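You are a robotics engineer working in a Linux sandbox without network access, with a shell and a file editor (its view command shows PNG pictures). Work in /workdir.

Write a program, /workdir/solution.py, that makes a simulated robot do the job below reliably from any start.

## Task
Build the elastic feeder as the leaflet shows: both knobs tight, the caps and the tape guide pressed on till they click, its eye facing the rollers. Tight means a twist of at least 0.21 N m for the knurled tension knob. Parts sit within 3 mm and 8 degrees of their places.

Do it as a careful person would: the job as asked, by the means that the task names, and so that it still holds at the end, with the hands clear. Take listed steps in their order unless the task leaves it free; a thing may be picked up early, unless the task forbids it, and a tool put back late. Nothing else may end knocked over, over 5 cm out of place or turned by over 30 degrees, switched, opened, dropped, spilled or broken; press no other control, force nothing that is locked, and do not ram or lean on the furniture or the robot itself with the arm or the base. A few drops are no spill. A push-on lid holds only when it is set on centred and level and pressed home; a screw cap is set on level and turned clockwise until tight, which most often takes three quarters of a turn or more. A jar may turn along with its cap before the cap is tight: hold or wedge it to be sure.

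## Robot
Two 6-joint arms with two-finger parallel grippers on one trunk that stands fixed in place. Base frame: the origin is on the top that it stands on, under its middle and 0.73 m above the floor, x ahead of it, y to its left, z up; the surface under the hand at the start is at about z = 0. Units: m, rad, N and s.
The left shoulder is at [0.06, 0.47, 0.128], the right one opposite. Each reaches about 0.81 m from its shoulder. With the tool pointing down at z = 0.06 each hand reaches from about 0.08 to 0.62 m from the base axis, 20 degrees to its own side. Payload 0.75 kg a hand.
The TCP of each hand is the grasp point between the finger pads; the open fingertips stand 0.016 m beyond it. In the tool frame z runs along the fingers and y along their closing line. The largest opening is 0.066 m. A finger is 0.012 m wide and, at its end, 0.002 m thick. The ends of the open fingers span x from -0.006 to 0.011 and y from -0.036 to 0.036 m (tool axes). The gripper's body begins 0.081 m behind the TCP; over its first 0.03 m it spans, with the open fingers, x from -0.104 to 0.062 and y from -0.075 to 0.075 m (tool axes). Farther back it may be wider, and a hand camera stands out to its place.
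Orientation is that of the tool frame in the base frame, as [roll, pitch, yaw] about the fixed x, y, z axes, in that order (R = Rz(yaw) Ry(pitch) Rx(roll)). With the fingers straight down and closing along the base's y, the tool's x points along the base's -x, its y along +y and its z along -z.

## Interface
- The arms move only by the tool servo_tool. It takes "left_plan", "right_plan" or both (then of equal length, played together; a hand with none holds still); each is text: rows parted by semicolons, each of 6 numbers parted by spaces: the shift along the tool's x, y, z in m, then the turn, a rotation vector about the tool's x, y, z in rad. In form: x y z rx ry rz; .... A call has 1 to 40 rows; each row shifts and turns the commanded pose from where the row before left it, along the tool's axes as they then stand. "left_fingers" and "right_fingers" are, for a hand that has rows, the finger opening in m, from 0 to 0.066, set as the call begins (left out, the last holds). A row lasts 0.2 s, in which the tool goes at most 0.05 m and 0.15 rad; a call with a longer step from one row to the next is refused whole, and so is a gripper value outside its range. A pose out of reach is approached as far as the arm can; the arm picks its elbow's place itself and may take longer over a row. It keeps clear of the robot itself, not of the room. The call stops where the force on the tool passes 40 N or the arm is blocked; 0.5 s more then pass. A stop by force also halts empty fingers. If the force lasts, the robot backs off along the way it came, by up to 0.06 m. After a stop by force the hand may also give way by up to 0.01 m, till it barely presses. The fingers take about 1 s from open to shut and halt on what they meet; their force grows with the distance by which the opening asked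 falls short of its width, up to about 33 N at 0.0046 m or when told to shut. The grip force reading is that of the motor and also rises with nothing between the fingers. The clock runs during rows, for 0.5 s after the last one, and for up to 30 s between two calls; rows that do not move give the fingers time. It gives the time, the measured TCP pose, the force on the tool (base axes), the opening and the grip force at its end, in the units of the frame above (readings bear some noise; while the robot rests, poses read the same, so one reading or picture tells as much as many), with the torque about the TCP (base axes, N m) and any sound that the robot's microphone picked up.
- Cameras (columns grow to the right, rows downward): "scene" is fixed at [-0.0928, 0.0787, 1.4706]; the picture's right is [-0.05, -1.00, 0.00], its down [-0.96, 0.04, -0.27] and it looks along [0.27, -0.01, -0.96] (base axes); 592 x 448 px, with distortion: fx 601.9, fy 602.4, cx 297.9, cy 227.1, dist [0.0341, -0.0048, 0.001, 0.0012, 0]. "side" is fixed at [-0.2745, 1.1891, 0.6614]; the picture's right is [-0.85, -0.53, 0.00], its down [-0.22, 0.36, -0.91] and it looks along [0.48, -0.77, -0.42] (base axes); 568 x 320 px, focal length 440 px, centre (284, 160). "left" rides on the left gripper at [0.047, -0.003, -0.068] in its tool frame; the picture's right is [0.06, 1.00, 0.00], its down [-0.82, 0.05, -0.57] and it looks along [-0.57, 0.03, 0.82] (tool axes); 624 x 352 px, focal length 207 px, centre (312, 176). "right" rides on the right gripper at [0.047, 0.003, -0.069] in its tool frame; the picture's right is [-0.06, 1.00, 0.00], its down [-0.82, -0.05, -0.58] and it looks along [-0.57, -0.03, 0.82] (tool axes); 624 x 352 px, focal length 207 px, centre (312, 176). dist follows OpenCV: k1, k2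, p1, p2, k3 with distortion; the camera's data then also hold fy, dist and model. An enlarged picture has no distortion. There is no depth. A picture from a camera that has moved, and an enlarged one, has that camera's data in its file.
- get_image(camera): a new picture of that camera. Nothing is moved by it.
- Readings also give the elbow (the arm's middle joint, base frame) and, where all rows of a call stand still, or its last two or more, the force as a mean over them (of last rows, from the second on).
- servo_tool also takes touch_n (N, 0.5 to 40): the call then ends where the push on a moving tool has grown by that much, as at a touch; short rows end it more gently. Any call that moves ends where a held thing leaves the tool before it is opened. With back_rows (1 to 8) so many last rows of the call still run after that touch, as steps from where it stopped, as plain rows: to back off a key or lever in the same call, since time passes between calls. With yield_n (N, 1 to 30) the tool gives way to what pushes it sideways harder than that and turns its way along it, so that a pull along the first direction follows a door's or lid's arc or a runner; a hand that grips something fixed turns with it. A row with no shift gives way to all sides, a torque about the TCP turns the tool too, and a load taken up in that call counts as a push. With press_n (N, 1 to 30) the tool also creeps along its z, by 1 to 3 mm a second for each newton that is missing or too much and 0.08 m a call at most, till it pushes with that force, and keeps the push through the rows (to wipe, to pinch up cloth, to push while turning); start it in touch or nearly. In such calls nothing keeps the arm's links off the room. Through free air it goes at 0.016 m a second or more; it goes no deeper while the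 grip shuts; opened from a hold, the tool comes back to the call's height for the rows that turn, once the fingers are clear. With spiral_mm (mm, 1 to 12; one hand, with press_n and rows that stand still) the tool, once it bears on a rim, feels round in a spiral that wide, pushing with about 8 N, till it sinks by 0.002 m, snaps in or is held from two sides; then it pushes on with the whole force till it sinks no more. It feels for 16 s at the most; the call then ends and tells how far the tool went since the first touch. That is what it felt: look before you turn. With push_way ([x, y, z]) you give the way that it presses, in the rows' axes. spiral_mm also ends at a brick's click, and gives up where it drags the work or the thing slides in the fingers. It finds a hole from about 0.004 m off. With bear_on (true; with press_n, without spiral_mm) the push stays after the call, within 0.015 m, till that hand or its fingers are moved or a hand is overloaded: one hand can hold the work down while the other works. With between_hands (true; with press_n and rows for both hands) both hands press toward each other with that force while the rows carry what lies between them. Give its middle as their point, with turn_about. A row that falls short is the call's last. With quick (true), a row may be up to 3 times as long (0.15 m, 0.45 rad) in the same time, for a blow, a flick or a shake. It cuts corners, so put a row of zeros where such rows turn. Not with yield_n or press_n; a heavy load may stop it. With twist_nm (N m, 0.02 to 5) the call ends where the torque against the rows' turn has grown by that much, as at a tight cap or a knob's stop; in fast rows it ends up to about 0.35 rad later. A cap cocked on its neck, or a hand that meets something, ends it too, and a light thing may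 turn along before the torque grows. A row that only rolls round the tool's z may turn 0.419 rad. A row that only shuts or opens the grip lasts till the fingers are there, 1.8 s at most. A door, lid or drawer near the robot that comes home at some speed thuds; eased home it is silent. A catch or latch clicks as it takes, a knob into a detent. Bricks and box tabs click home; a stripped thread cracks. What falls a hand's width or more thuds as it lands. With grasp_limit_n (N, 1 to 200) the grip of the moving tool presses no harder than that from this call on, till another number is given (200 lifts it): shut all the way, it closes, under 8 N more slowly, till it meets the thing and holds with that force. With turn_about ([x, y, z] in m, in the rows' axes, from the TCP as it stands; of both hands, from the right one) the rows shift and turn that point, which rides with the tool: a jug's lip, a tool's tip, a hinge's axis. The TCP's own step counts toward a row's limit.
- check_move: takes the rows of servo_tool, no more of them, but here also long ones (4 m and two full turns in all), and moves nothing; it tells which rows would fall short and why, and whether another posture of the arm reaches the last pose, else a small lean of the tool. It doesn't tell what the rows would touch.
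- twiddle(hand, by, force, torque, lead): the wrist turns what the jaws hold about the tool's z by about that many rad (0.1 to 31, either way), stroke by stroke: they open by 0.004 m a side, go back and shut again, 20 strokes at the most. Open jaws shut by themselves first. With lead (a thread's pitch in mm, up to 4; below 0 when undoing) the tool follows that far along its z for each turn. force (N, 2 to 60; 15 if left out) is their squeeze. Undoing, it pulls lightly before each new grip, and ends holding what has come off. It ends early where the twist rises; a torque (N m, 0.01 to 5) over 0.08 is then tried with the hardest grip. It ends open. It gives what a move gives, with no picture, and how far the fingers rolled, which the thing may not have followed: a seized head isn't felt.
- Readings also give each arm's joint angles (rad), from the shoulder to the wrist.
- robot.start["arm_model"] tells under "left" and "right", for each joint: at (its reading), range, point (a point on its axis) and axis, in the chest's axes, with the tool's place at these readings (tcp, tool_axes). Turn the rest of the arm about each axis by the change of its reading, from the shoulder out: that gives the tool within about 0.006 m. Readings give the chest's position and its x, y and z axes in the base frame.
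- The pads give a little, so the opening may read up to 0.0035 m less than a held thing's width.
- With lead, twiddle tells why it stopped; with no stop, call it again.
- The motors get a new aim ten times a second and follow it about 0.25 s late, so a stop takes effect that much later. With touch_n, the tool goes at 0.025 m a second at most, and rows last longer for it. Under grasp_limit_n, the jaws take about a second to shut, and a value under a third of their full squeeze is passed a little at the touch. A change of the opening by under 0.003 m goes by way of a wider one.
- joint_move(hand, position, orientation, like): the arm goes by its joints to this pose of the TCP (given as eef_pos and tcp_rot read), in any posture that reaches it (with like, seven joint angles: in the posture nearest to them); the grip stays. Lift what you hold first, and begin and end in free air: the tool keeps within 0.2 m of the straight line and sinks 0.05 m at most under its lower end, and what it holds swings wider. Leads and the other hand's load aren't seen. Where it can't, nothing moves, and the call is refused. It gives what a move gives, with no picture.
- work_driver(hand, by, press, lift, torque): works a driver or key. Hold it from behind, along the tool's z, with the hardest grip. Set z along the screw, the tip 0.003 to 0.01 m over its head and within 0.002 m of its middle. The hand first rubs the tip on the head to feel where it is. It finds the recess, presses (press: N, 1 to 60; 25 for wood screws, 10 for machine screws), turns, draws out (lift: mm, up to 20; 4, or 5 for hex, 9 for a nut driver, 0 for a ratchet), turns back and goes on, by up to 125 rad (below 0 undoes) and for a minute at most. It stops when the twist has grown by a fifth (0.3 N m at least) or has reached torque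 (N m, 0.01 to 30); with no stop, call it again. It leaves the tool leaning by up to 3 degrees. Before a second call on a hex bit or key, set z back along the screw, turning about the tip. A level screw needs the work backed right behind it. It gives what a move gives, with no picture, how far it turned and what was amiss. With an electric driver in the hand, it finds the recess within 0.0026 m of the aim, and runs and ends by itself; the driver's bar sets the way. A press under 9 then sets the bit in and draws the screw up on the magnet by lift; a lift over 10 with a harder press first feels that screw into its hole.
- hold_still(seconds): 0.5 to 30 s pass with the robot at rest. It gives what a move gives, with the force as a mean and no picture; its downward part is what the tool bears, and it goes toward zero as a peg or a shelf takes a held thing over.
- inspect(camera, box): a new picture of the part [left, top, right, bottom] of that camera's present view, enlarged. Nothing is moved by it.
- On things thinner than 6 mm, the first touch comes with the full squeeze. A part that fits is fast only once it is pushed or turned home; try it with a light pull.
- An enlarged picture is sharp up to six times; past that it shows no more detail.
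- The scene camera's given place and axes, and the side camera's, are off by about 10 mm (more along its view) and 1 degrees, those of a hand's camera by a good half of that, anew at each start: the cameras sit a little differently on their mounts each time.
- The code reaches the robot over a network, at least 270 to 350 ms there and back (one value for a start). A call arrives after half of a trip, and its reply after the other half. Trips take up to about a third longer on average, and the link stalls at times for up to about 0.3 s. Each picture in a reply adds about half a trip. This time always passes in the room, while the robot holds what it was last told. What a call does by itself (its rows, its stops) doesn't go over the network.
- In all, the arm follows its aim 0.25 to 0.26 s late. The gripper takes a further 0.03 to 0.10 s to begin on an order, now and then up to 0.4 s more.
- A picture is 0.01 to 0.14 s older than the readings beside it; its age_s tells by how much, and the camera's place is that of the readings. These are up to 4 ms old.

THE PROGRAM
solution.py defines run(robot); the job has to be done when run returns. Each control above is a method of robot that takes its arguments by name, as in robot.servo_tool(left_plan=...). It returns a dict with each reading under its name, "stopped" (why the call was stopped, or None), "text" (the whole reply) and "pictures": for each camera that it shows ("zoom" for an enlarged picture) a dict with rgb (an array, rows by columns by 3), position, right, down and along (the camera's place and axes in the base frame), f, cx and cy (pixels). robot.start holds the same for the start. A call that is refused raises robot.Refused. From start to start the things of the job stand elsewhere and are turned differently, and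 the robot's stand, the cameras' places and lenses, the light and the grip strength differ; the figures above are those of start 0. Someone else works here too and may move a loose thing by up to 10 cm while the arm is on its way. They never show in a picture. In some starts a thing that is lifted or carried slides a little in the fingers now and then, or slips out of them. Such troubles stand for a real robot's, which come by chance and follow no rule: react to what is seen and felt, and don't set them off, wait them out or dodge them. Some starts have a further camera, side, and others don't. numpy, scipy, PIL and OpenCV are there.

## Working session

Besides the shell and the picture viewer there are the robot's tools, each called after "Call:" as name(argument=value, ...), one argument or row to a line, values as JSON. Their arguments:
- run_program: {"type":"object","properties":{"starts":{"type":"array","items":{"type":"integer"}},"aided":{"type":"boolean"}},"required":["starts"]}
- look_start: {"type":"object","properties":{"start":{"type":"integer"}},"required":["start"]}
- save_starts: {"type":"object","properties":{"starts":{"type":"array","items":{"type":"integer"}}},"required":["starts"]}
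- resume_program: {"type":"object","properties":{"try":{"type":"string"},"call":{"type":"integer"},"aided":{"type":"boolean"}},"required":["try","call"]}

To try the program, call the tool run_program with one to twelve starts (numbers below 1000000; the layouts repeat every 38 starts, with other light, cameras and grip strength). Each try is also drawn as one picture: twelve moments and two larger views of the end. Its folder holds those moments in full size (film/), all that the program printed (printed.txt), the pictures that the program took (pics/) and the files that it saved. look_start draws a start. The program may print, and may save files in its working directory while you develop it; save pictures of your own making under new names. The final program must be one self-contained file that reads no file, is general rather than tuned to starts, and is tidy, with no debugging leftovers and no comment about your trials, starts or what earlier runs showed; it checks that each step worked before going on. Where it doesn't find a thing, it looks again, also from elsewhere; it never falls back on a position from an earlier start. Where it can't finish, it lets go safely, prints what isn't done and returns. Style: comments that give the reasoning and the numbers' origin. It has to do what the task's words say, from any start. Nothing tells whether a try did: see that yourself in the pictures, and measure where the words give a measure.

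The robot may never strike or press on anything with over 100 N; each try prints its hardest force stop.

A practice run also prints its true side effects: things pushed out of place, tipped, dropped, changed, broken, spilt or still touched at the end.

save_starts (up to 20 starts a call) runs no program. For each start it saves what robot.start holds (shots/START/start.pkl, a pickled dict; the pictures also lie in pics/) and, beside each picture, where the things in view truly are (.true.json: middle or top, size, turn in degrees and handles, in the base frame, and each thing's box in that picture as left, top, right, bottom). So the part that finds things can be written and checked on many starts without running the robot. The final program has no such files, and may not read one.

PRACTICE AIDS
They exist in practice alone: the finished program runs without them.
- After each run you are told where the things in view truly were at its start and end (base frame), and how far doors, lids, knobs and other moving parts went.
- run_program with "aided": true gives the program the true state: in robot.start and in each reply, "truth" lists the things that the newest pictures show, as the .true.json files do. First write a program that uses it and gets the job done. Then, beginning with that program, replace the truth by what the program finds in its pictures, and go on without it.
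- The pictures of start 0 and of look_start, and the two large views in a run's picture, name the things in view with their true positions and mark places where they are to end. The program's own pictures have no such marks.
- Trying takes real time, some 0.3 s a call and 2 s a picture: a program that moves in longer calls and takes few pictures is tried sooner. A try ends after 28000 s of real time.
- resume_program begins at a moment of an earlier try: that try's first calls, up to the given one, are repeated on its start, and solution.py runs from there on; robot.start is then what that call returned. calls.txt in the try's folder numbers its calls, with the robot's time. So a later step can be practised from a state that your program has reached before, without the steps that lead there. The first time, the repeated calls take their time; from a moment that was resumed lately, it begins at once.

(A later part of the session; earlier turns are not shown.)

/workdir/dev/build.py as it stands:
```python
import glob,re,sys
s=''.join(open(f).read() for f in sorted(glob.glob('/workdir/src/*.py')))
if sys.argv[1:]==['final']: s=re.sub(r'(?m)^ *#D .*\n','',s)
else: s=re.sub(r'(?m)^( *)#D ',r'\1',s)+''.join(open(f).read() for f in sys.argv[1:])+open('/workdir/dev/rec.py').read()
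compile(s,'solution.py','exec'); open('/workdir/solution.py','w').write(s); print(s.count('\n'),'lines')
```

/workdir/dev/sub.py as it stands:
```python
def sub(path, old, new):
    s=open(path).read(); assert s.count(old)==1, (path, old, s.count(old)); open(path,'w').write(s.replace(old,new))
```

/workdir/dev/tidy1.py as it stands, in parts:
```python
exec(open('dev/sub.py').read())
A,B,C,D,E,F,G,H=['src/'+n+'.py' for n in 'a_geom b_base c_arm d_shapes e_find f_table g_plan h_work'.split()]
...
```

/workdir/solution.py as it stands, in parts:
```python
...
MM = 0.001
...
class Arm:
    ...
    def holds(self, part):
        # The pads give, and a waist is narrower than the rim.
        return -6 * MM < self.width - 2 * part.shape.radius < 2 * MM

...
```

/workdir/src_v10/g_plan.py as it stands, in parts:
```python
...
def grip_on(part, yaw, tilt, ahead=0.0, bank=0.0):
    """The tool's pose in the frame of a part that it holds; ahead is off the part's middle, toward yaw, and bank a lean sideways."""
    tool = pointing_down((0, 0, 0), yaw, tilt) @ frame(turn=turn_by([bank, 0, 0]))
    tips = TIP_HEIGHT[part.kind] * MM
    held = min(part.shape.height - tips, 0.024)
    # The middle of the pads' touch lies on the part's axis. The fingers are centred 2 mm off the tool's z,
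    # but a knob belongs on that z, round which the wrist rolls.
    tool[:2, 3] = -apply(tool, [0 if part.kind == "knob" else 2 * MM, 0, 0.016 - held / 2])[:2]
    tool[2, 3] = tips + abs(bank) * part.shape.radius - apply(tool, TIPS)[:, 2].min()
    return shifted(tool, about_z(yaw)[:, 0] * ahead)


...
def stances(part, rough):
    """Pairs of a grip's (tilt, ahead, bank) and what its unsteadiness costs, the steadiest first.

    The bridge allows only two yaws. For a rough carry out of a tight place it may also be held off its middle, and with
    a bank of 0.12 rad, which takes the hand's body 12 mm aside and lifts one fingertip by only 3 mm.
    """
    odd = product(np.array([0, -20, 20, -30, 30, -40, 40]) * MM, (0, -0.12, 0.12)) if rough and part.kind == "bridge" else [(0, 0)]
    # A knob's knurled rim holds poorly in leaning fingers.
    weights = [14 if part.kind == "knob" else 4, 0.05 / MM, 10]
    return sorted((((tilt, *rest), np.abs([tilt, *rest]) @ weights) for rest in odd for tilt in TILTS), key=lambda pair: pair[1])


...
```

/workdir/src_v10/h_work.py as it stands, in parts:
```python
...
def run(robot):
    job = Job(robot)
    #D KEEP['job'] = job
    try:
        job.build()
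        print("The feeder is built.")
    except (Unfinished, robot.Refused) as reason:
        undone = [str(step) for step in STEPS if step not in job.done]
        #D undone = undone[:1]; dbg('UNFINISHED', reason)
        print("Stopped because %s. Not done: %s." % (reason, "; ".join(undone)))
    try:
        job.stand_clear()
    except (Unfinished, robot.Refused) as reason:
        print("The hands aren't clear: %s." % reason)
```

```bash
cd /workdir; python - <<'E'
exec(open('dev/sub.py').read())
sub('src/g_plan.py','''    """The tool's pose in the frame of a part that it holds; ahead is off the part's middle, toward yaw, and bank a lean sideways."""''',
'''    """The tool's pose in the frame of a part that it holds. ahead: off the part's middle, toward yaw. bank: a lean sideways."""''')
sub('src/g_plan.py','''    odd = product(np.array([0, -20, 20, -30, 30, -40, 40]) * MM, (0, -0.12, 0.12)) if rough and part.kind == "bridge" else [(0, 0)]
''','''    odd = [(0, 0)]
    if rough and part.kind == "bridge":
        odd = product(np.array([0, -20, 20, -30, 30, -40, 40]) * MM, (0, -0.12, 0.12))
''')
sub('src/h_work.py','''    except (Unfinished, robot.Refused) as reason:
        undone''','''    except Exception as reason:
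        # Whatever has stopped the job, the hands still have to be freed.
        undone''')
sub('src/h_work.py','''    except (Unfinished, robot.Refused) as reason:
        print("The hands''','''    except Exception as reason:
        print("The hands''')
E
tail -22 src/h_work.py; python dev/build.py final; awk 'length>130{print FILENAME": "FNR": "length}' solution.py; python -c "import solution; print('ok')"; sed -n '/def mount/,/^def friction_lag/p' solution.py
```

```text
    def stand_clear(self):
        """Puts down whatever is held and takes both hands away."""
        self.base_lost = False
        self.insist(self.clear_view, troubled=True)


def run(robot):
    job = Job(robot)
    #D KEEP['job'] = job
    try:
        job.build()
        print("The feeder is built.")
    except Exception as reason:
        # Whatever has stopped the job, the hands still have to be freed.
        undone = [str(step) for step in STEPS if step not in job.done]
        #D undone = undone[:1]; dbg('UNFINISHED', reason)
        print("Stopped because %s. Not done: %s." % (reason, "; ".join(undone)))
    try:
        job.stand_clear()
    except Exception as reason:
        print("The hands aren't clear: %s." % reason)
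2271 lines
ok
    def mount(self, side, x=None):
        return self.given_mount[side] @ small((self.x if x is None else x)[self.START[side] + 6:][:6])

    def camera(self, side, q, x=None):
        return forward(side, q + self.offsets(side, x)) @ self.mount(side, x)

    @property
    def base(self):
        return on_table(*self.x[24:])

    def place_base(self, place, spread):
        """Forgets where the base was and takes it to be at place (x, y, yaw), give or take spread."""
        self.x[24:] = place
        self.covariance[24:], self.covariance[:, 24:] = 0, 0
        self.loosen_base(spread)

    def loosen_base(self, spread):
        self.covariance[24:, 24:] += np.diag(np.array([spread, spread, spread / BASE_HALF[0]]) ** 2)

    def expect_base(self, side, q):
        """The base's pose in this camera, its slope against the state, and the covariance from play."""
        def pose(x, play=0):
            return inverse(self.camera(side, q + play, x)) @ on_table(*x[24:])

        guess = pose(self.x)
        H = slope(lambda x: six_of(inverse(guess) @ pose(x)), self.x)
        G = H[:, self.START[side]:][:, :6] * PLAY
        return guess, H, G @ G.T + np.diag([0.1 * MM] * 3 + [0.02 * DEG] * 3) ** 2

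    def update(self, miss, H, noise):
        gain = self.covariance @ H.T @ np.linalg.inv(H @ self.covariance @ H.T + noise)
        self.x = self.x + gain @ miss
        self.covariance = self.covariance - gain @ H @ self.covariance
        self.covariance = (self.covariance + self.covariance.T) / 2

    def see_base(self, side, q, picture, reach):
        """Learns from a picture of the base; returns where this camera sees it, or None."""
        guess, H, play = self.expect_base(side, q)
        expected = H @ self.covariance @ H.T + play
        fit = fit_base(picture, guess, expected + np.diag([2 * MM, 2 * MM, 0, 0, 0, 0.5 * DEG]) ** 2, reach)
        if fit is None:
            return None
        pose, information, prior = fit
        # The fit leans on the guess; taking that pull out again leaves what the picture alone says.
        alone = np.linalg.inv(information + prior * 1e-3)
        step = six_of(inverse(guess) @ pose)
        miss = step + alone @ prior @ step
        surprise = miss @ np.linalg.solve(expected + alone, miss)
        if surprise > 25:
            # Far more than chance gives for six numbers: the base, which is loose, has moved.
            self.loosen_base(5 * MM)
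        self.update(miss, H, alone + play)
        return pose


# ---------------------------------------------------------------- moving an arm

def friction_lag(q, direction):
```

Call:
run_program(
  starts=[28,29,30,31,32,33,34,35,36,37],
)

```text
start 28: the program ran to its end; ended at 1641 s after 864 calls; force stops 0; side effects: none; picture: runs/034_start28/film.png
truly, at the start (base frame, m): feeder base middle [0.365, -0.01, 0.052], turned 85.0 degrees; brake pad middle [0.222, 0.027, 0.004], turned 8.0 degrees; spool plate middle [0.361, 0.46, 0.005], turned 139.0 degrees; black elastic spool middle [0.501, 0.435, 0.026], turned 101.0 degrees; spool collar middle [0.149, 0.222, 0.006], turned -38.0 degrees; brake pad middle [0.165, 0.316, 0.004], turned -140.0 degrees; spool plate middle [0.554, 0.344, 0.005], turned -109.0 degrees; white elastic spool middle [0.456, 0.311, 0.026], turned 29.0 degrees; spool collar middle [0.339, 0.236, 0.006], turned 119.0 degrees; small roller middle [0.474, -0.062, 0.015], turned -163.0 degrees; large roller middle [0.236, -0.125, 0.015], turned 149.0 degrees; small roller middle [0.251, 0.081, 0.015], turned -109.0 degrees; roller bridge middle [0.387, -0.312, 0.005], turned -67.0 degrees; knurled tension knob middle [0.566, -0.262, 0.008], turned -28.0 degrees; knurled tension knob middle [0.525, -0.346, 0.008], turned -1.0 degrees; pin cap middle [0.467, -0.005, 0.009], turned 80.0 degrees
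truly, at the end (base frame, m): feeder base middle [0.365, -0.01, 0.052], turned 85.0 degrees; brake pad middle [0.346, -0.107, 0.017], turned -18.0 degrees; spool plate middle [0.345, -0.107, 0.025], turned 33.0 degrees; black elastic spool middle [0.346, -0.107, 0.056], turned -116.0 degrees; spool collar middle [0.352, -0.028, 0.088], turned 7.0 degrees; brake pad middle [0.352, -0.028, 0.017], turned 86.0 degrees; spool plate middle [0.352, -0.028, 0.025], turned -154.0 degrees; white elastic spool middle [0.352, -0.027, 0.056], turned -16.0 degrees; spool collar middle [0.346, -0.107, 0.088], turned 133.0 degrees; small roller middle [0.329, 0.058, 0.028], turned -177.0 degrees; large roller middle [0.371, 0.054, 0.028], turned -171.0 degrees; small roller middle [0.413, 0.05, 0.028], turned -95.0 degrees; roller bridge middle [0.37, 0.054, 0.048], turned 85.0 degrees; knurled tension knob middle [0.352, -0.027, 0.101], turned -83.0 degrees; knurled tension knob middle [0.345, -0.107, 0.101], turned 10.0 degrees; pin cap middle [0.328, 0.057, 0.061], turned 106.0 degrees
The feeder is built.

start 29: the program ran to its end; ended at 1550 s after 877 calls; force stops 0; side effects: none; picture: runs/034_start29/film.png
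truly, at the start (base frame, m): feeder base middle [0.267, -0.086, 0.052], turned 16.0 degrees; brake pad middle [0.401, 0.067, 0.004], turned 125.0 degrees; spool plate middle [0.36, 0.317, 0.005], turned 91.0 degrees; black elastic spool middle [0.19, 0.356, 0.026], turned 30.0 degrees; spool collar middle [0.295, 0.174, 0.006], turned 64.0 degrees; brake pad middle [0.27, 0.097, 0.004], turned -152.0 degrees; spool plate middle [0.405, 0.15, 0.005], turned -129.0 degrees; white elastic spool middle [0.419, 0.417, 0.026], turned 53.0 degrees; spool collar middle [0.345, 0.077, 0.006], turned -166.0 degrees; small roller middle [0.516, -0.279, 0.015], turned 40.0 degrees; large roller middle [0.335, -0.491, 0.015], turned -123.0 degrees; small roller middle [0.455, -0.034, 0.015], turned -78.0 degrees; roller bridge middle [0.237, -0.238, 0.005], turned -105.0 degrees; knurled tension knob middle [0.385, -0.238, 0.008], turned -138.0 degrees; knurled tension knob middle [0.567, -0.411, 0.008], turned 95.0 degrees; pin cap middle [0.491, -0.206, 0.009], turned -158.0 degrees
truly, at the end (base frame, m): feeder base middle [0.267, -0.086, 0.052], turned 16.0 degrees; brake pad middle [0.17, -0.102, 0.017], turned 100.0 degrees; spool plate middle [0.246, -0.079, 0.025], turned 67.0 degrees; black elastic spool middle [0.169, -0.102, 0.056], turned 136.0 degrees; spool collar middle [0.246, -0.079, 0.088], turned 60.0 degrees; brake pad middle [0.246, -0.079, 0.017], turned -166.0 degrees; spool plate middle [0.169, -0.101, 0.025], turned -164.0 degrees; white elastic spool middle [0.246, -0.079, 0.056], turned -90.0 degrees; spool collar middle [0.17, -0.102, 0.088], turned 170.0 degrees; small roller middle [0.34, -0.107, 0.028], turned 76.0 degrees; large roller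 middle [0.328, -0.067, 0.028], turned -57.0 degrees; small roller middle [0.316, -0.027, 0.028], turned -53.0 degrees; roller bridge middle [0.328, -0.068, 0.048], turned -164.0 degrees; knurled tension knob middle [0.169, -0.102, 0.101], turned -126.0 degrees; knurled tension knob middle [0.246, -0.079, 0.101], turned 112.0 degrees; pin cap middle [0.316, -0.027, 0.061], turned 7.0 degrees
The feeder is built.

start 30: the program ran to its end; ended at 1563 s after 872 calls; force stops 0; side effects: none; picture: runs/034_start30/film.png
truly, at the start (base frame, m): feeder base middle [0.25, -0.003, 0.052], turned 116.0 degrees; brake pad middle [0.152, 0.254, 0.004], turned 127.0 degrees; spool plate middle [0.471, 0.317, 0.005], turned -130.0 degrees; black elastic spool middle [0.369, 0.387, 0.026], turned 169.0 degrees; spool collar middle [0.271, 0.19, 0.006], turned 173.0 degrees; brake pad middle [0.298, 0.245, 0.004], turned 64.0 degrees; spool plate middle [0.378, 0.211, 0.005], turned 13.0 degrees; white elastic spool middle [0.464, 0.419, 0.026], turned -58.0 degrees; spool collar middle [0.298, 0.519, 0.006], turned -93.0 degrees; small roller middle [0.258, -0.229, 0.015], turned 139.0 degrees; large roller middle [0.348, -0.31, 0.015], turned 51.0 degrees; small roller middle [0.408, -0.147, 0.015], turned 96.0 degrees; roller bridge middle [0.118, -0.224, 0.005], turned 91.0 degrees; knurled tension knob middle [0.363, -0.37, 0.008], turned -148.0 degrees; knurled tension knob middle [0.336, -0.206, 0.008], turned 56.0 degrees; pin cap middle [0.407, -0.238, 0.009], turned -88.0 degrees
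truly, at the end (base frame, m): feeder base middle [0.25, -0.003, 0.052], turned 116.0 degrees; brake pad middle [0.247, -0.024, 0.017], turned 122.0 degrees; spool plate middle [0.248, -0.024, 0.025], turned -113.0 degrees; black elastic spool middle [0.282, -0.097, 0.056], turned 134.0 degrees; spool collar middle [0.282, -0.096, 0.088], turned -162.0 degrees; brake pad middle [0.282, -0.097, 0.017], turned 81.0 degrees; spool plate middle [0.282, -0.097, 0.025], turned -170.0 degrees; white elastic spool middle [0.248, -0.024, 0.056], turned -123.0 degrees; spool collar middle [0.248, -0.024, 0.088], turned -178.0 degrees; small roller middle [0.185, 0.037, 0.028], turned 134.0 degrees; large roller middle [0.223, 0.055, 0.028], turned 67.0 degrees; small roller middle [0.261, 0.074, 0.028], turned 112.0 degrees; roller bridge middle [0.223, 0.055, 0.048], turned 115.0 degrees; knurled tension knob middle [0.247, -0.024, 0.101], turned -124.0 degrees; knurled tension knob middle [0.282, -0.096, 0.101], turned 38.0 degrees; pin cap middle [0.261, 0.073, 0.061], turned -51.0 degrees
The feeder is built.

start 31: the program ran to its end; ended at 1860 s after 992 calls; force stops 0; side effects: none; picture: runs/034_start31/film.png
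truly, at the start (base frame, m): feeder base middle [0.2, 0.187, 0.052], turned 99.0 degrees; brake pad middle [0.364, 0.28, 0.004], turned 45.0 degrees; spool plate middle [0.261, 0.488, 0.005], turned -100.0 degrees; black elastic spool middle [0.354, 0.496, 0.026], turned -13.0 degrees; spool collar middle [0.281, 0.4, 0.006], turned 54.0 degrees; brake pad middle [0.454, 0.154, 0.004], turned 9.0 degrees; spool plate middle [0.448, 0.484, 0.005], turned 49.0 degrees; white elastic spool middle [0.371, 0.188, 0.026], turned 29.0 degrees; spool collar middle [0.48, 0.412, 0.006], turned 17.0 degrees; small roller middle [0.183, -0.005, 0.015], turned 108.0 degrees; large roller middle [0.418, -0.112, 0.015], turned -131.0 degrees; small roller middle [0.254, -0.049, 0.015], turned 82.0 degrees; roller bridge middle [0.199, -0.242, 0.005], turned -58.0 degrees; knurled tension knob middle [0.365, -0.235, 0.008], turned -174.0 degrees; knurled tension knob middle [0.541, -0.308, 0.008], turned -133.0 degrees; pin cap middle [0.452, -0.207, 0.009], turned -17.0 degrees
truly, at the end (base frame, m): feeder base middle [0.2, 0.187, 0.052], turned 99.0 degrees; brake pad middle [0.204, 0.087, 0.017], turned 5.0 degrees; spool plate middle [0.192, 0.167, 0.025], turned -172.0 degrees; black elastic spool middle [0.204, 0.088, 0.056], turned -85.0 degrees; spool collar middle [0.192, 0.167, 0.088], turned 3.0 degrees; brake pad middle [0.192, 0.167, 0.017], turned -26.0 degrees; spool plate middle [0.204, 0.088, 0.025], turned -13.0 degrees; white elastic spool middle [0.192, 0.167, 0.056], turned 7.0 degrees; spool collar middle [0.204, 0.088, 0.088], turned -45.0 degrees; small roller middle [0.232, 0.256, 0.028], turned 117.0 degrees; large roller middle [0.191, 0.25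, 0.028], turned -92.0 degrees; small roller middle [0.149, 0.243, 0.028], turned 149.0 degrees; roller bridge middle [0.191, 0.249, 0.048], turned 99.0 degrees; knurled tension knob middle [0.204, 0.088, 0.101], turned -160.0 degrees; knurled tension knob middle [0.191, 0.167, 0.101], turned -112.0 degrees; pin cap middle [0.231, 0.257, 0.061], turned 52.0 degrees
The feeder is built.

start 32: the program ran to its end; ended at 1603 s after 886 calls; force stops 0; side effects: none; picture: runs/034_start32/film.png
truly, at the start (base frame, m): feeder base middle [0.295, 0.027, 0.052], turned -84.0 degrees; brake pad middle [0.146, 0.064, 0.004], turned -145.0 degrees; spool plate middle [0.451, 0.358, 0.005], turned 117.0 degrees; black elastic spool middle [0.28, 0.427, 0.026], turned -7.0 degrees; spool collar middle [0.422, 0.17, 0.006], turned -25.0 degrees; brake pad middle [0.177, 0.237, 0.004], turned -163.0 degrees; spool plate middle [0.426, 0.088, 0.005], turned 173.0 degrees; white elastic spool middle [0.348, 0.336, 0.026], turned 95.0 degrees; spool collar middle [0.046, 0.08, 0.006], turned -103.0 degrees; small roller middle [0.131, -0.008, 0.015], turned -75.0 degrees; large roller middle [0.39, -0.197, 0.015], turned -166.0 degrees; small roller middle [0.474, -0.222, 0.015], turned 149.0 degrees; roller bridge middle [0.091, -0.173, 0.005], turned 15.0 degrees; knurled tension knob middle [0.146, -0.295, 0.008], turned -113.0 degrees; knurled tension knob middle [0.415, -0.142, 0.008], turned 108.0 degrees; pin cap middle [0.374, -0.262, 0.009], turned -26.0 degrees
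truly, at the end (base frame, m): feeder base middle [0.295, 0.027, 0.052], turned -84.0 degrees; spool plate middle [0.305, 0.046, 0.025], turned 83.0 degrees; black elastic spool middle [0.297, 0.126, 0.056], turned -51.0 degrees; spool collar middle [0.297, 0.126, 0.088], turned -39.0 degrees; brake pad middle [0.305, 0.046, 0.017], turned -167.0 degrees; spool plate middle [0.297, 0.126, 0.025], turned 169.0 degrees; white elastic spool middle [0.305, 0.047, 0.056], turned 51.0 degrees; spool collar middle [0.305, 0.046, 0.088], turned 113.0 degrees; small roller middle [0.343, -0.031, 0.028], turned -89.0 degrees; large roller middle [0.301, -0.036, 0.028], turned -170.0 degrees; small roller middle [0.26, -0.04, 0.028], turned 125.0 degrees; roller bridge middle [0.301, -0.036, 0.048], turned -84.0 degrees; knurled tension knob middle [0.305, 0.047, 0.101], turned 88.0 degrees; knurled tension knob middle [0.297, 0.126, 0.101], turned 141.0 degrees; pin cap middle [0.259, -0.04, 0.061], turned 10.0 degrees; pin cap middle [0.343, -0.032, 0.061], turned -120.0 degrees
The feeder is built.

start 33: the program ran to its end; ended at 1831 s after 981 calls; force stops 0; side effects: none; picture: runs/034_start33/film.png
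truly, at the start (base frame, m): feeder base middle [0.227, -0.148, 0.052], turned -180.0 degrees; brake pad middle [0.364, 0.059, 0.004], turned 54.0 degrees; spool plate middle [0.369, 0.326, 0.005], turned -7.0 degrees; black elastic spool middle [0.344, 0.147, 0.026], turned -77.0 degrees; spool collar middle [0.439, 0.166, 0.006], turned -28.0 degrees; brake pad middle [0.292, -0.028, 0.004], turned -70.0 degrees; spool plate middle [0.338, 0.237, 0.005], turned -20.0 degrees; white elastic spool middle [0.557, 0.267, 0.026], turned 98.0 degrees; spool collar middle [0.399, 0.0, 0.006], turned 135.0 degrees; small roller middle [0.274, -0.468, 0.015], turned 117.0 degrees; large roller middle [0.377, -0.357, 0.015], turned 173.0 degrees; small roller middle [0.466, -0.146, 0.015], turned 31.0 degrees; roller bridge middle [0.456, -0.411, 0.005], turned 15.0 degrees; knurled tension knob middle [0.645, -0.294, 0.008], turned -66.0 degrees; knurled tension knob middle [0.308, -0.275, 0.008], turned -32.0 degrees; pin cap middle [0.317, -0.47, 0.009], turned 38.0 degrees
truly, at the end (base frame, m): feeder base middle [0.227, -0.148, 0.052], turned -180.0 degrees; brake pad middle [0.244, -0.16, 0.017], turned 53.0 degrees; spool plate middle [0.245, -0.159, 0.025], turned 104.0 degrees; black elastic spool middle [0.324, -0.159, 0.056], turned -118.0 degrees; spool collar middle [0.245, -0.16, 0.088], turned 153.0 degrees; brake pad middle [0.325, -0.16, 0.017], turned -81.0 degrees; spool plate middle [0.325, -0.159, 0.025], turned -71.0 degrees; white elastic spool middle [0.245, -0.16, 0.056], turned -71.0 degrees; spool collar middle [0.325, -0.159, 0.088], turned 134.0 degrees; small roller middle [0.163, -0.189, 0.028], turned -173.0 degrees; large roller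 middle [0.162, -0.147, 0.028], turned -137.0 degrees; small roller middle [0.162, -0.105, 0.028], turned 52.0 degrees; roller bridge middle [0.163, -0.147, 0.048], turned -179.0 degrees; knurled tension knob middle [0.245, -0.16, 0.101], turned 82.0 degrees; knurled tension knob middle [0.325, -0.159, 0.101], turned -46.0 degrees; pin cap middle [0.163, -0.106, 0.061], turned 107.0 degrees
The feeder is built.

start 34: the program ran to its end; ended at 1715 s after 969 calls; force stops 0; side effects: none; picture: runs/034_start34/film.png
truly, at the start (base frame, m): feeder base middle [0.333, -0.002, 0.052], turned -89.0 degrees; brake pad middle [0.362, 0.205, 0.004], turned -177.0 degrees; spool plate middle [0.259, 0.489, 0.005], turned -13.0 degrees; black elastic spool middle [0.575, 0.391, 0.026], turned 23.0 degrees; spool collar middle [0.235, 0.204, 0.006], turned 82.0 degrees; brake pad middle [0.204, -0.047, 0.004], turned -180.0 degrees; spool plate middle [0.48, 0.278, 0.005], turned -105.0 degrees; white elastic spool middle [0.197, 0.32, 0.026], turned 72.0 degrees; spool collar middle [0.3, 0.196, 0.006], turned 29.0 degrees; small roller middle [0.295, -0.266, 0.015], turned -11.0 degrees; large roller middle [0.449, -0.088, 0.015], turned -174.0 degrees; small roller middle [0.44, 0.097, 0.015], turned -99.0 degrees; roller bridge middle [0.221, -0.356, 0.005], turned -12.0 degrees; knurled tension knob middle [0.518, -0.321, 0.008], turned 34.0 degrees; knurled tension knob middle [0.381, -0.385, 0.008], turned -121.0 degrees; pin cap middle [0.431, -0.359, 0.009], turned -3.0 degrees
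truly, at the end (base frame, m): feeder base middle [0.333, -0.002, 0.052], turned -89.0 degrees; brake pad middle [0.346, 0.016, 0.017], turned 166.0 degrees; spool plate middle [0.345, 0.016, 0.025], turned -72.0 degrees; black elastic spool middle [0.343, 0.096, 0.056], turned -27.0 degrees; spool collar middle [0.344, 0.096, 0.088], turned 81.0 degrees; brake pad middle [0.344, 0.096, 0.017], turned -161.0 degrees; spool plate middle [0.344, 0.096, 0.025], turned -163.0 degrees; white elastic spool middle [0.345, 0.017, 0.056], turned -157.0 degrees; spool collar middle [0.345, 0.016, 0.088], turned 10.0 degrees; small roller middle [0.293, -0.066, 0.028], turned 1.0 degrees; large roller middle [0.335, -0.065, 0.028], turned -173.0 degrees; small roller middle [0.377, -0.065, 0.028], turned -157.0 degrees; roller bridge middle [0.335, -0.066, 0.048], turned -88.0 degrees; knurled tension knob middle [0.345, 0.016, 0.101], turned 53.0 degrees; knurled tension knob middle [0.343, 0.096, 0.101], turned -66.0 degrees; pin cap middle [0.293, -0.067, 0.061], turned 37.0 degrees
The feeder is built.

start 35: the program ran to its end; ended at 1568 s after 844 calls; force stops 0; side effects: none; picture: runs/034_start35/film.png
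truly, at the start (base frame, m): feeder base middle [0.24, -0.032, 0.052], turned -178.0 degrees; brake pad middle [0.413, 0.078, 0.004], turned -7.0 degrees; spool plate middle [0.33, 0.111, 0.005], turned -177.0 degrees; black elastic spool middle [0.253, 0.266, 0.026], turned 102.0 degrees; spool collar middle [0.381, 0.242, 0.006], turned -172.0 degrees; brake pad middle [0.418, 0.375, 0.004], turned 99.0 degrees; spool plate middle [0.556, 0.383, 0.005], turned -26.0 degrees; white elastic spool middle [0.363, 0.494, 0.026], turned 30.0 degrees; spool collar middle [0.361, 0.368, 0.006], turned -79.0 degrees; small roller middle [0.248, 0.149, 0.015], turned 78.0 degrees; large roller middle [0.453, -0.115, 0.015], turned -80.0 degrees; small roller middle [0.302, -0.41, 0.015], turned 50.0 degrees; roller bridge middle [0.31, -0.224, 0.005], turned -103.0 degrees; knurled tension knob middle [0.256, -0.287, 0.008], turned -50.0 degrees; knurled tension knob middle [0.247, -0.432, 0.008], turned 122.0 degrees; pin cap middle [0.257, -0.145, 0.009], turned 29.0 degrees
truly, at the end (base frame, m): feeder base middle [0.24, -0.032, 0.052], turned -178.0 degrees; brake pad middle [0.339, -0.04, 0.017], turned -23.0 degrees; spool plate middle [0.339, -0.04, 0.025], turned 157.0 degrees; black elastic spool middle [0.338, -0.04, 0.056], turned 63.0 degrees; spool collar middle [0.338, -0.04, 0.088], turned 170.0 degrees; spool plate middle [0.259, -0.043, 0.025], turned -82.0 degrees; white elastic spool middle [0.259, -0.043, 0.056], turned -17.0 degrees; spool collar middle [0.259, -0.043, 0.088], turned -126.0 degrees; small roller middle [0.175, 0.007, 0.028], turned 59.0 degrees; large roller middle [0.175, -0.035, 0.028], turned -48.0 degrees; small roller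 middle [0.178, -0.076, 0.028], turned 113.0 degrees; roller bridge middle [0.175, -0.034, 0.048], turned 3.0 degrees; knurled tension knob middle [0.338, -0.04, 0.101], turned -57.0 degrees; knurled tension knob middle [0.258, -0.043, 0.101], turned 151.0 degrees; pin cap middle [0.174, 0.007, 0.061], turned 43.0 degrees; pin cap middle [0.178, -0.076, 0.061], turned 118.0 degrees
The feeder is built.

start 36: the program ran to its end; ended at 1640 s after 915 calls; force stops 0; side effects: none; picture: runs/034_start36/film.png
truly, at the start (base frame, m): feeder base middle [0.335, -0.007, 0.052], turned -90.0 degrees; brake pad middle [0.215, 0.41, 0.004], turned -84.0 degrees; spool plate middle [0.419, 0.222, 0.005], turned 125.0 degrees; black elastic spool middle [0.294, 0.471, 0.026], turned 56.0 degrees; spool collar middle [0.223, 0.145, 0.006], turned 172.0 degrees; brake pad middle [0.665, 0.256, 0.004], turned 158.0 degrees; spool plate middle [0.308, 0.197, 0.005], turned -61.0 degrees; white elastic spool middle [0.49, 0.42, 0.026], turned 90.0 degrees; spool collar middle [0.573, 0.37, 0.006], turned 161.0 degrees; small roller middle [0.435, -0.179, 0.015], turned -103.0 degrees; large roller middle [0.216, -0.064, 0.015], turned -105.0 degrees; small roller middle [0.443, 0.14, 0.015], turned 142.0 degrees; roller bridge middle [0.424, -0.341, 0.005], turned 47.0 degrees; knurled tension knob middle [0.575, -0.263, 0.008], turned -17.0 degrees; knurled tension knob middle [0.115, -0.267, 0.008], turned -145.0 degrees; pin cap middle [0.45, -0.107, 0.009], turned 49.0 degrees
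truly, at the end (base frame, m): feeder base middle [0.335, -0.007, 0.052], turned -90.0 degrees; brake pad middle [0.348, 0.091, 0.017], turned -145.0 degrees; spool plate middle [0.348, 0.091, 0.025], turned 104.0 degrees; black elastic spool middle [0.347, 0.09, 0.056], turned 7.0 degrees; spool collar middle [0.348, 0.01, 0.088], turned 172.0 degrees; brake pad middle [0.348, 0.01, 0.017], turned -2.0 degrees; spool plate middle [0.348, 0.01, 0.025], turned -82.0 degrees; white elastic spool middle [0.347, 0.01, 0.056], turned 30.0 degrees; spool collar middle [0.347, 0.09, 0.088], turned 118.0 degrees; small roller middle [0.293, -0.071, 0.028], turned -93.0 degrees; large roller middle [0.336, -0.071, 0.028], turned -135.0 degrees; small roller middle [0.378, -0.07, 0.028], turned 73.0 degrees; roller bridge middle [0.336, -0.071, 0.048], turned 90.0 degrees; knurled tension knob middle [0.347, 0.011, 0.101], turned -91.0 degrees; knurled tension knob middle [0.347, 0.091, 0.101], turned -149.0 degrees; pin cap middle [0.294, -0.071, 0.061], turned 70.0 degrees
The feeder is built.

start 37: the program ran to its end; ended at 1652 s after 791 calls; force stops 0; side effects: none; picture: runs/034_start37/film.png
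truly, at the start (base frame, m): feeder base middle [0.34, -0.007, 0.052], turned -94.0 degrees; brake pad middle [0.467, 0.079, 0.004], turned -122.0 degrees; spool plate middle [0.439, 0.266, 0.005], turned -110.0 degrees; black elastic spool middle [0.216, 0.346, 0.026], turned -104.0 degrees; spool collar middle [0.291, 0.18, 0.006], turned -146.0 degrees; brake pad middle [0.506, 0.42, 0.004], turned 5.0 degrees; spool plate middle [0.155, 0.117, 0.005], turned -121.0 degrees; white elastic spool middle [0.342, 0.312, 0.026], turned 134.0 degrees; spool collar middle [0.515, 0.305, 0.006], turned 13.0 degrees; small roller middle [0.34, -0.287, 0.015], turned -26.0 degrees; large roller middle [0.393, -0.349, 0.015], turned -88.0 degrees; small roller middle [0.466, -0.038, 0.015], turned -107.0 degrees; roller bridge middle [0.586, -0.39, 0.005], turned 23.0 degrees; knurled tension knob middle [0.278, -0.433, 0.008], turned -40.0 degrees; knurled tension knob middle [0.216, -0.327, 0.008], turned 28.0 degrees; pin cap middle [0.513, -0.341, 0.009], turned 10.0 degrees
truly, at the end (base frame, m): feeder base middle [0.34, -0.007, 0.052], turned -94.0 degrees; brake pad middle [0.467, 0.079, 0.004], turned -122.0 degrees; spool plate middle [0.439, 0.266, 0.005], turned -110.0 degrees; black elastic spool middle [0.216, 0.346, 0.026], turned -104.0 degrees; spool collar middle [0.291, 0.18, 0.006], turned -146.0 degrees; brake pad middle [0.506, 0.42, 0.004], turned 5.0 degrees; spool plate middle [0.155, 0.117, 0.005], turned -121.0 degrees; white elastic spool middle [0.342, 0.312, 0.026], turned 134.0 degrees; spool collar middle [0.515, 0.305, 0.006], turned 13.0 degrees; small roller middle [0.293, -0.067, 0.028], turned -10.0 degrees; large roller middle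 [0.335, -0.071, 0.028], turned -72.0 degrees; small roller middle [0.377, -0.074, 0.028], turned -151.0 degrees; roller bridge middle [0.559, -0.377, 0.011], turned -148.0 degrees; knurled tension knob middle [0.278, -0.433, 0.008], turned -40.0 degrees; knurled tension knob middle [0.216, -0.327, 0.008], turned 28.0 degrees; pin cap middle [0.513, -0.341, 0.009], turned 10.0 degrees
Stopped because the bridge isn't to be found. Not done: the bridge on the middle pin; the cap on the front pin; the cap on the back pin; the guide on the end pin; the pad on the outer spindle; the pad on the inner spindle; the plate on the outer spindle; the plate on the inner spindle; the black spool on the outer spindle; the white spool on the inner spindle; the collar on the outer spindle; the collar on the inner spindle; the knob on the outer spindle; the knob on the inner spindle.
```

View /workdir/runs/034_start37/film.png

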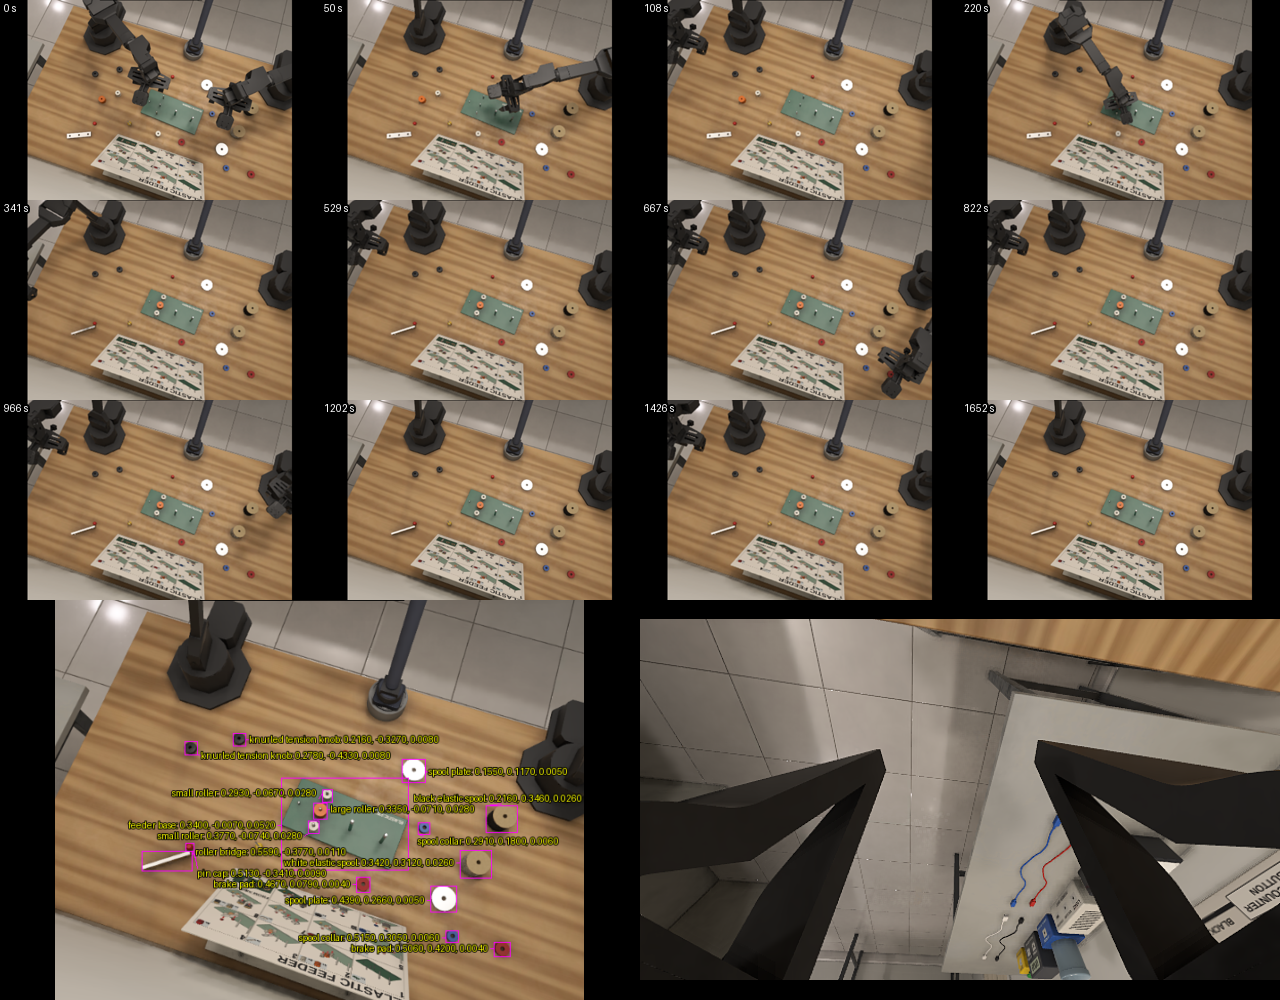

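```bash
cd /workdir; cp solution.py dev/final_034.py; cp -r src src_v11; ls runs/034_start37; ls runs/034_start37/pics | wc -l; cut -c1-110 runs/034_start37/calls.txt | sed -n '130,215p'
```

```text
calls.txt
film
film.png
pics
printed.txt
solution.py
620
130 228.5 s inspect
131 230.1 s joint_move
132 231.2 s joint_move
133 231.6 s inspect
134 233.0 s joint_move
135 235.1 s servo_tool
136 235.4 s inspect
137 240.2 s servo_tool
138 241.3 s joint_move
139 241.7 s inspect
140 242.4 s get_image
141 243.7 s joint_move
142 244.9 s joint_move
143 245.3 s inspect
144 246.0 s get_image
145 247.2 s joint_move
146 247.6 s inspect
147 248.3 s get_image
148 250.4 s servo_tool
149 252.3 s servo_tool
150 254.2 s servo_tool
151 256.3 s servo_tool
152 257.5 s servo_tool
153 260.9 s servo_tool
154 261.2 s get_image
155 261.9 s inspect
156 263.9 s servo_tool
157 269.0 s servo_tool
158 270.1 s joint_move
159 270.5 s get_image
160 271.3 s inspect
161 272.8 s joint_move
162 274.0 s joint_move
163 274.4 s inspect
164 275.8 s joint_move
165 277.9 s servo_tool
166 278.3 s inspect
167 281.5 s servo_tool
168 283.5 s servo_tool
169 284.7 s joint_move
170 286.6 s servo_tool
171 291.5 s servo_tool
172 292.6 s joint_move
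173 293.2 s get_image
174 300.9 s servo_tool
175 302.1 s joint_move
176 302.6 s get_image
177 303.1 s inspect
178 304.2 s inspect
179 305.0 s inspect
180 306.2 s inspect
181 307.1 s inspect
182 308.1 s inspect
183 309.2 s inspect
184 310.2 s inspect
185 311.1 s inspect
186 312.1 s inspect
187 320.6 s servo_tool
188 321.7 s joint_move
189 322.1 s get_image
190 327.0 s servo_tool
191 328.1 s joint_move
192 328.5 s get_image
193 333.4 s servo_tool
194 334.5 s joint_move
195 334.9 s get_image
196 340.6 s servo_tool
197 341.7 s joint_move
198 342.1 s get_image
199 346.6 s servo_tool
200 347.7 s joint_move
201 348.1 s get_image
202 354.5 s servo_tool
203 355.6 s joint_move
204 356.0 s get_image
205 361.9 s servo_tool
206 363.1 s joint_move
207 372.1 s servo_tool
208 373.6 s servo_tool
209 374.9 s joint_move
210 375.3 s get_image
211 379.3 s servo_tool
212 380.4 s joint_move
213 380.8 s get_image
214 386.4 s servo_tool
215 387.5 s joint_move
```

```bash
cd /workdir; ls runs/034_start37/pics | grep png | sed -n '62,82p' | tr '\n' ' '
```

```text
171_right.png 174_zoom.png 175_right.png 183_right.png 184_zoom.png 188_right.png 189_zoom.png 192_zoom.png 196_zoom.png 204_right.png 207_scene.png 208_zoom.png 209_zoom.png 210_zoom.png 211_zoom.png 212_zoom.png 213_zoom.png 214_zoom.png 215_zoom.png 216_zoom.png 217_zoom.png 
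```

```bash
cd /workdir; python - <<'E'
import cv2,numpy as np
d='runs/034_start37/pics/'
ims=[cv2.resize(cv2.imread(d+n+'.png'),(624,352)) for n in ['188_right','192_zoom','196_zoom','204_right']]
cv2.imwrite('/tmp/a.png',np.vstack([np.hstack(ims[:2]),np.hstack(ims[2:])]))
E
ls runs/034_start37/film; cat dev/rec.py | head -120; ls dev
```

```text
00_0s.png
01_50s.png
02_108s.png
03_220s.png
04_341s.png
05_529s.png
06_667s.png
07_822s.png
08_966s.png
09_1202s.png
10_1426s.png
11_1652s.png


# ---- DEV recorder
import pickle, sys, time, traceback, ctypes
cv2.setNumThreads(1)
try: _l=ctypes.CDLL("libc.so.6"); _l.mallopt(-3,1<<25); _l.mallopt(-1,1<<28)
except Exception: pass
np.set_printoptions(precision=4,suppress=True,linewidth=200,legacy='1.25')
CALLS=[]; OUT=open('dbg.txt','w'); KEEP={'pics':{},'fits':[],'steps':[],'moves':[]}
def dbg(*a): print('[%d]'%len(CALLS),*a,file=OUT,flush=True)
def note_picture(p,arm):
    p.n=len(CALLS); KEEP['pics'][p.n]=(p.pose,arm and arm.side,arm and arm.q,arm and arm.pose,np.median(arm.woods,0) if arm and arm.woods else None)
def note_fit(tag,part,p,pose,score,share,ref=None): KEEP['fits'].append((tag,part.kind,p.n,pose,score,share,ref))
def note_move(arm,r,rows,o):
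    s=arm.side; KEEP['moves'].append((len(CALLS),s,arm.aim.copy(),arm.q.copy(),arm.trim.copy(),arm.direction.copy()))
    dbg('  .',s[0],len(rows),(arm.pose[:3,3]*1e3).round(),'err',((arm.pose-arm.aimed_pose)[:3,3]*1e3).round(1),'F',np.round(r.get(s+'_mean force',r[s+'_force'])),'w %.1f'%(arm.width*1e3),'t',(arm.trim*1e3).round(),arm.hitch or '',r.get('heard') or '')
def note_step(job,step):
    c=job.calibration; KEEP['steps'].append((len(CALLS),str(step),c.x.copy(),c.covariance.copy(),dict(c.given_mount),[(p.kind,p.pose,p.score,list(p.shades)) for p in job.table.loose],job.table.leaflet,job.overview.correction,[(a.command,a.aim,a.direction,a.trim,np.median(a.woods,0)) for a in job.arms]))
    dbg('DONE',step)
def strip(r): return {a:(b if a!='pictures' else {c:{x:y for x,y in p.items() if x!='rgb'} for c,p in b.items()}) for a,b in r.items()}
class Rec:
    def __init__(s,robot): 
        s._r=robot; s.start=robot.start; s.Refused=robot.Refused
        if 'arm_model' not in s.start or s.start.get('time',1)>0:
            s.start=dict(robot.hold_still(seconds=0.5)); s.start['arm_model']={k:{'at':s.start[k+'_joint angles']} for k in ('left','right')}
    def __getattr__(s,n):
        f=getattr(s._r,n)
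        def g(**k):
            try: r=f(**k)
            except s._r.Refused as e:
                CALLS.append((n,k,str(e))); dbg('REFUSED',n,e); raise
            CALLS.append((n,k,strip(r))); return r
        return g
_run=run
def run(robot):
    t0=time.time()
    try: _run(Rec(robot))
    except Exception: dbg(traceback.format_exc()); print(traceback.format_exc()[-400:])
    finally:
        job=KEEP.pop('job',None)
        if job: c=job.calibration; KEEP['cal']=(c.x,c.covariance,c.given_mount)
        pickle.dump(dict(start=strip(robot.start),calls=CALLS,keep=KEEP),open('log.pkl','wb')); dbg('real',round(time.time()-t0),'cpu',round(time.process_time()))
a1.py
a10.py
a11.py
a2.py
a3.py
a4.py
a5.py
a6.py
a7.py
a8.py
a9.py
b1.py
b2.py
b3.py
b4.py
b5.py
b6.py
b7.py
b8.py
b9.py
build.py
c1.py
c10.py
c2.py
c3.py
c4.py
c5.py
c6.py
c7.py
c8.py
c9.py
d1.py
d10.py
d11.py
d12.py
d13.py
d14.py
d15.py
d2.py
d20.py
d21.py
d22.py
d23.py
d24.py
d25.py
d26.py
d3.py
d30.py
d31.py
d32.py
d33.py
d34.py
d35.py
d4.py
d40.py
d41.py
d42.py
d5.py
d6.py
d7.py
d8.py
d9.py
e1.py
e10.py
e11.py
e12.py
e13.py
e14.py
e2.py
e3.py
e4.py
e5.py
e6.py
e7.py
e8.py
e9.py
final_034.py
fv.py
g1.py
g2.py
g3.py
g4.py
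g5.py
g6.py
g7.py
g8.py
g9.py
h1.py
h10.py
h2.py
h3.py
h4.py
h5.py
h6.py
h7.py
h8.py
h9.py
jl.py
jl2.py
ld.py
lg.sh
lib0.py
mont.py
rec.py
shutf.py
solution_014.py
solution_017.py
solution_027.py
st.py
sub.py
sum.sh
sv.py
tidy1.py
tidy2.py
undef.py
```

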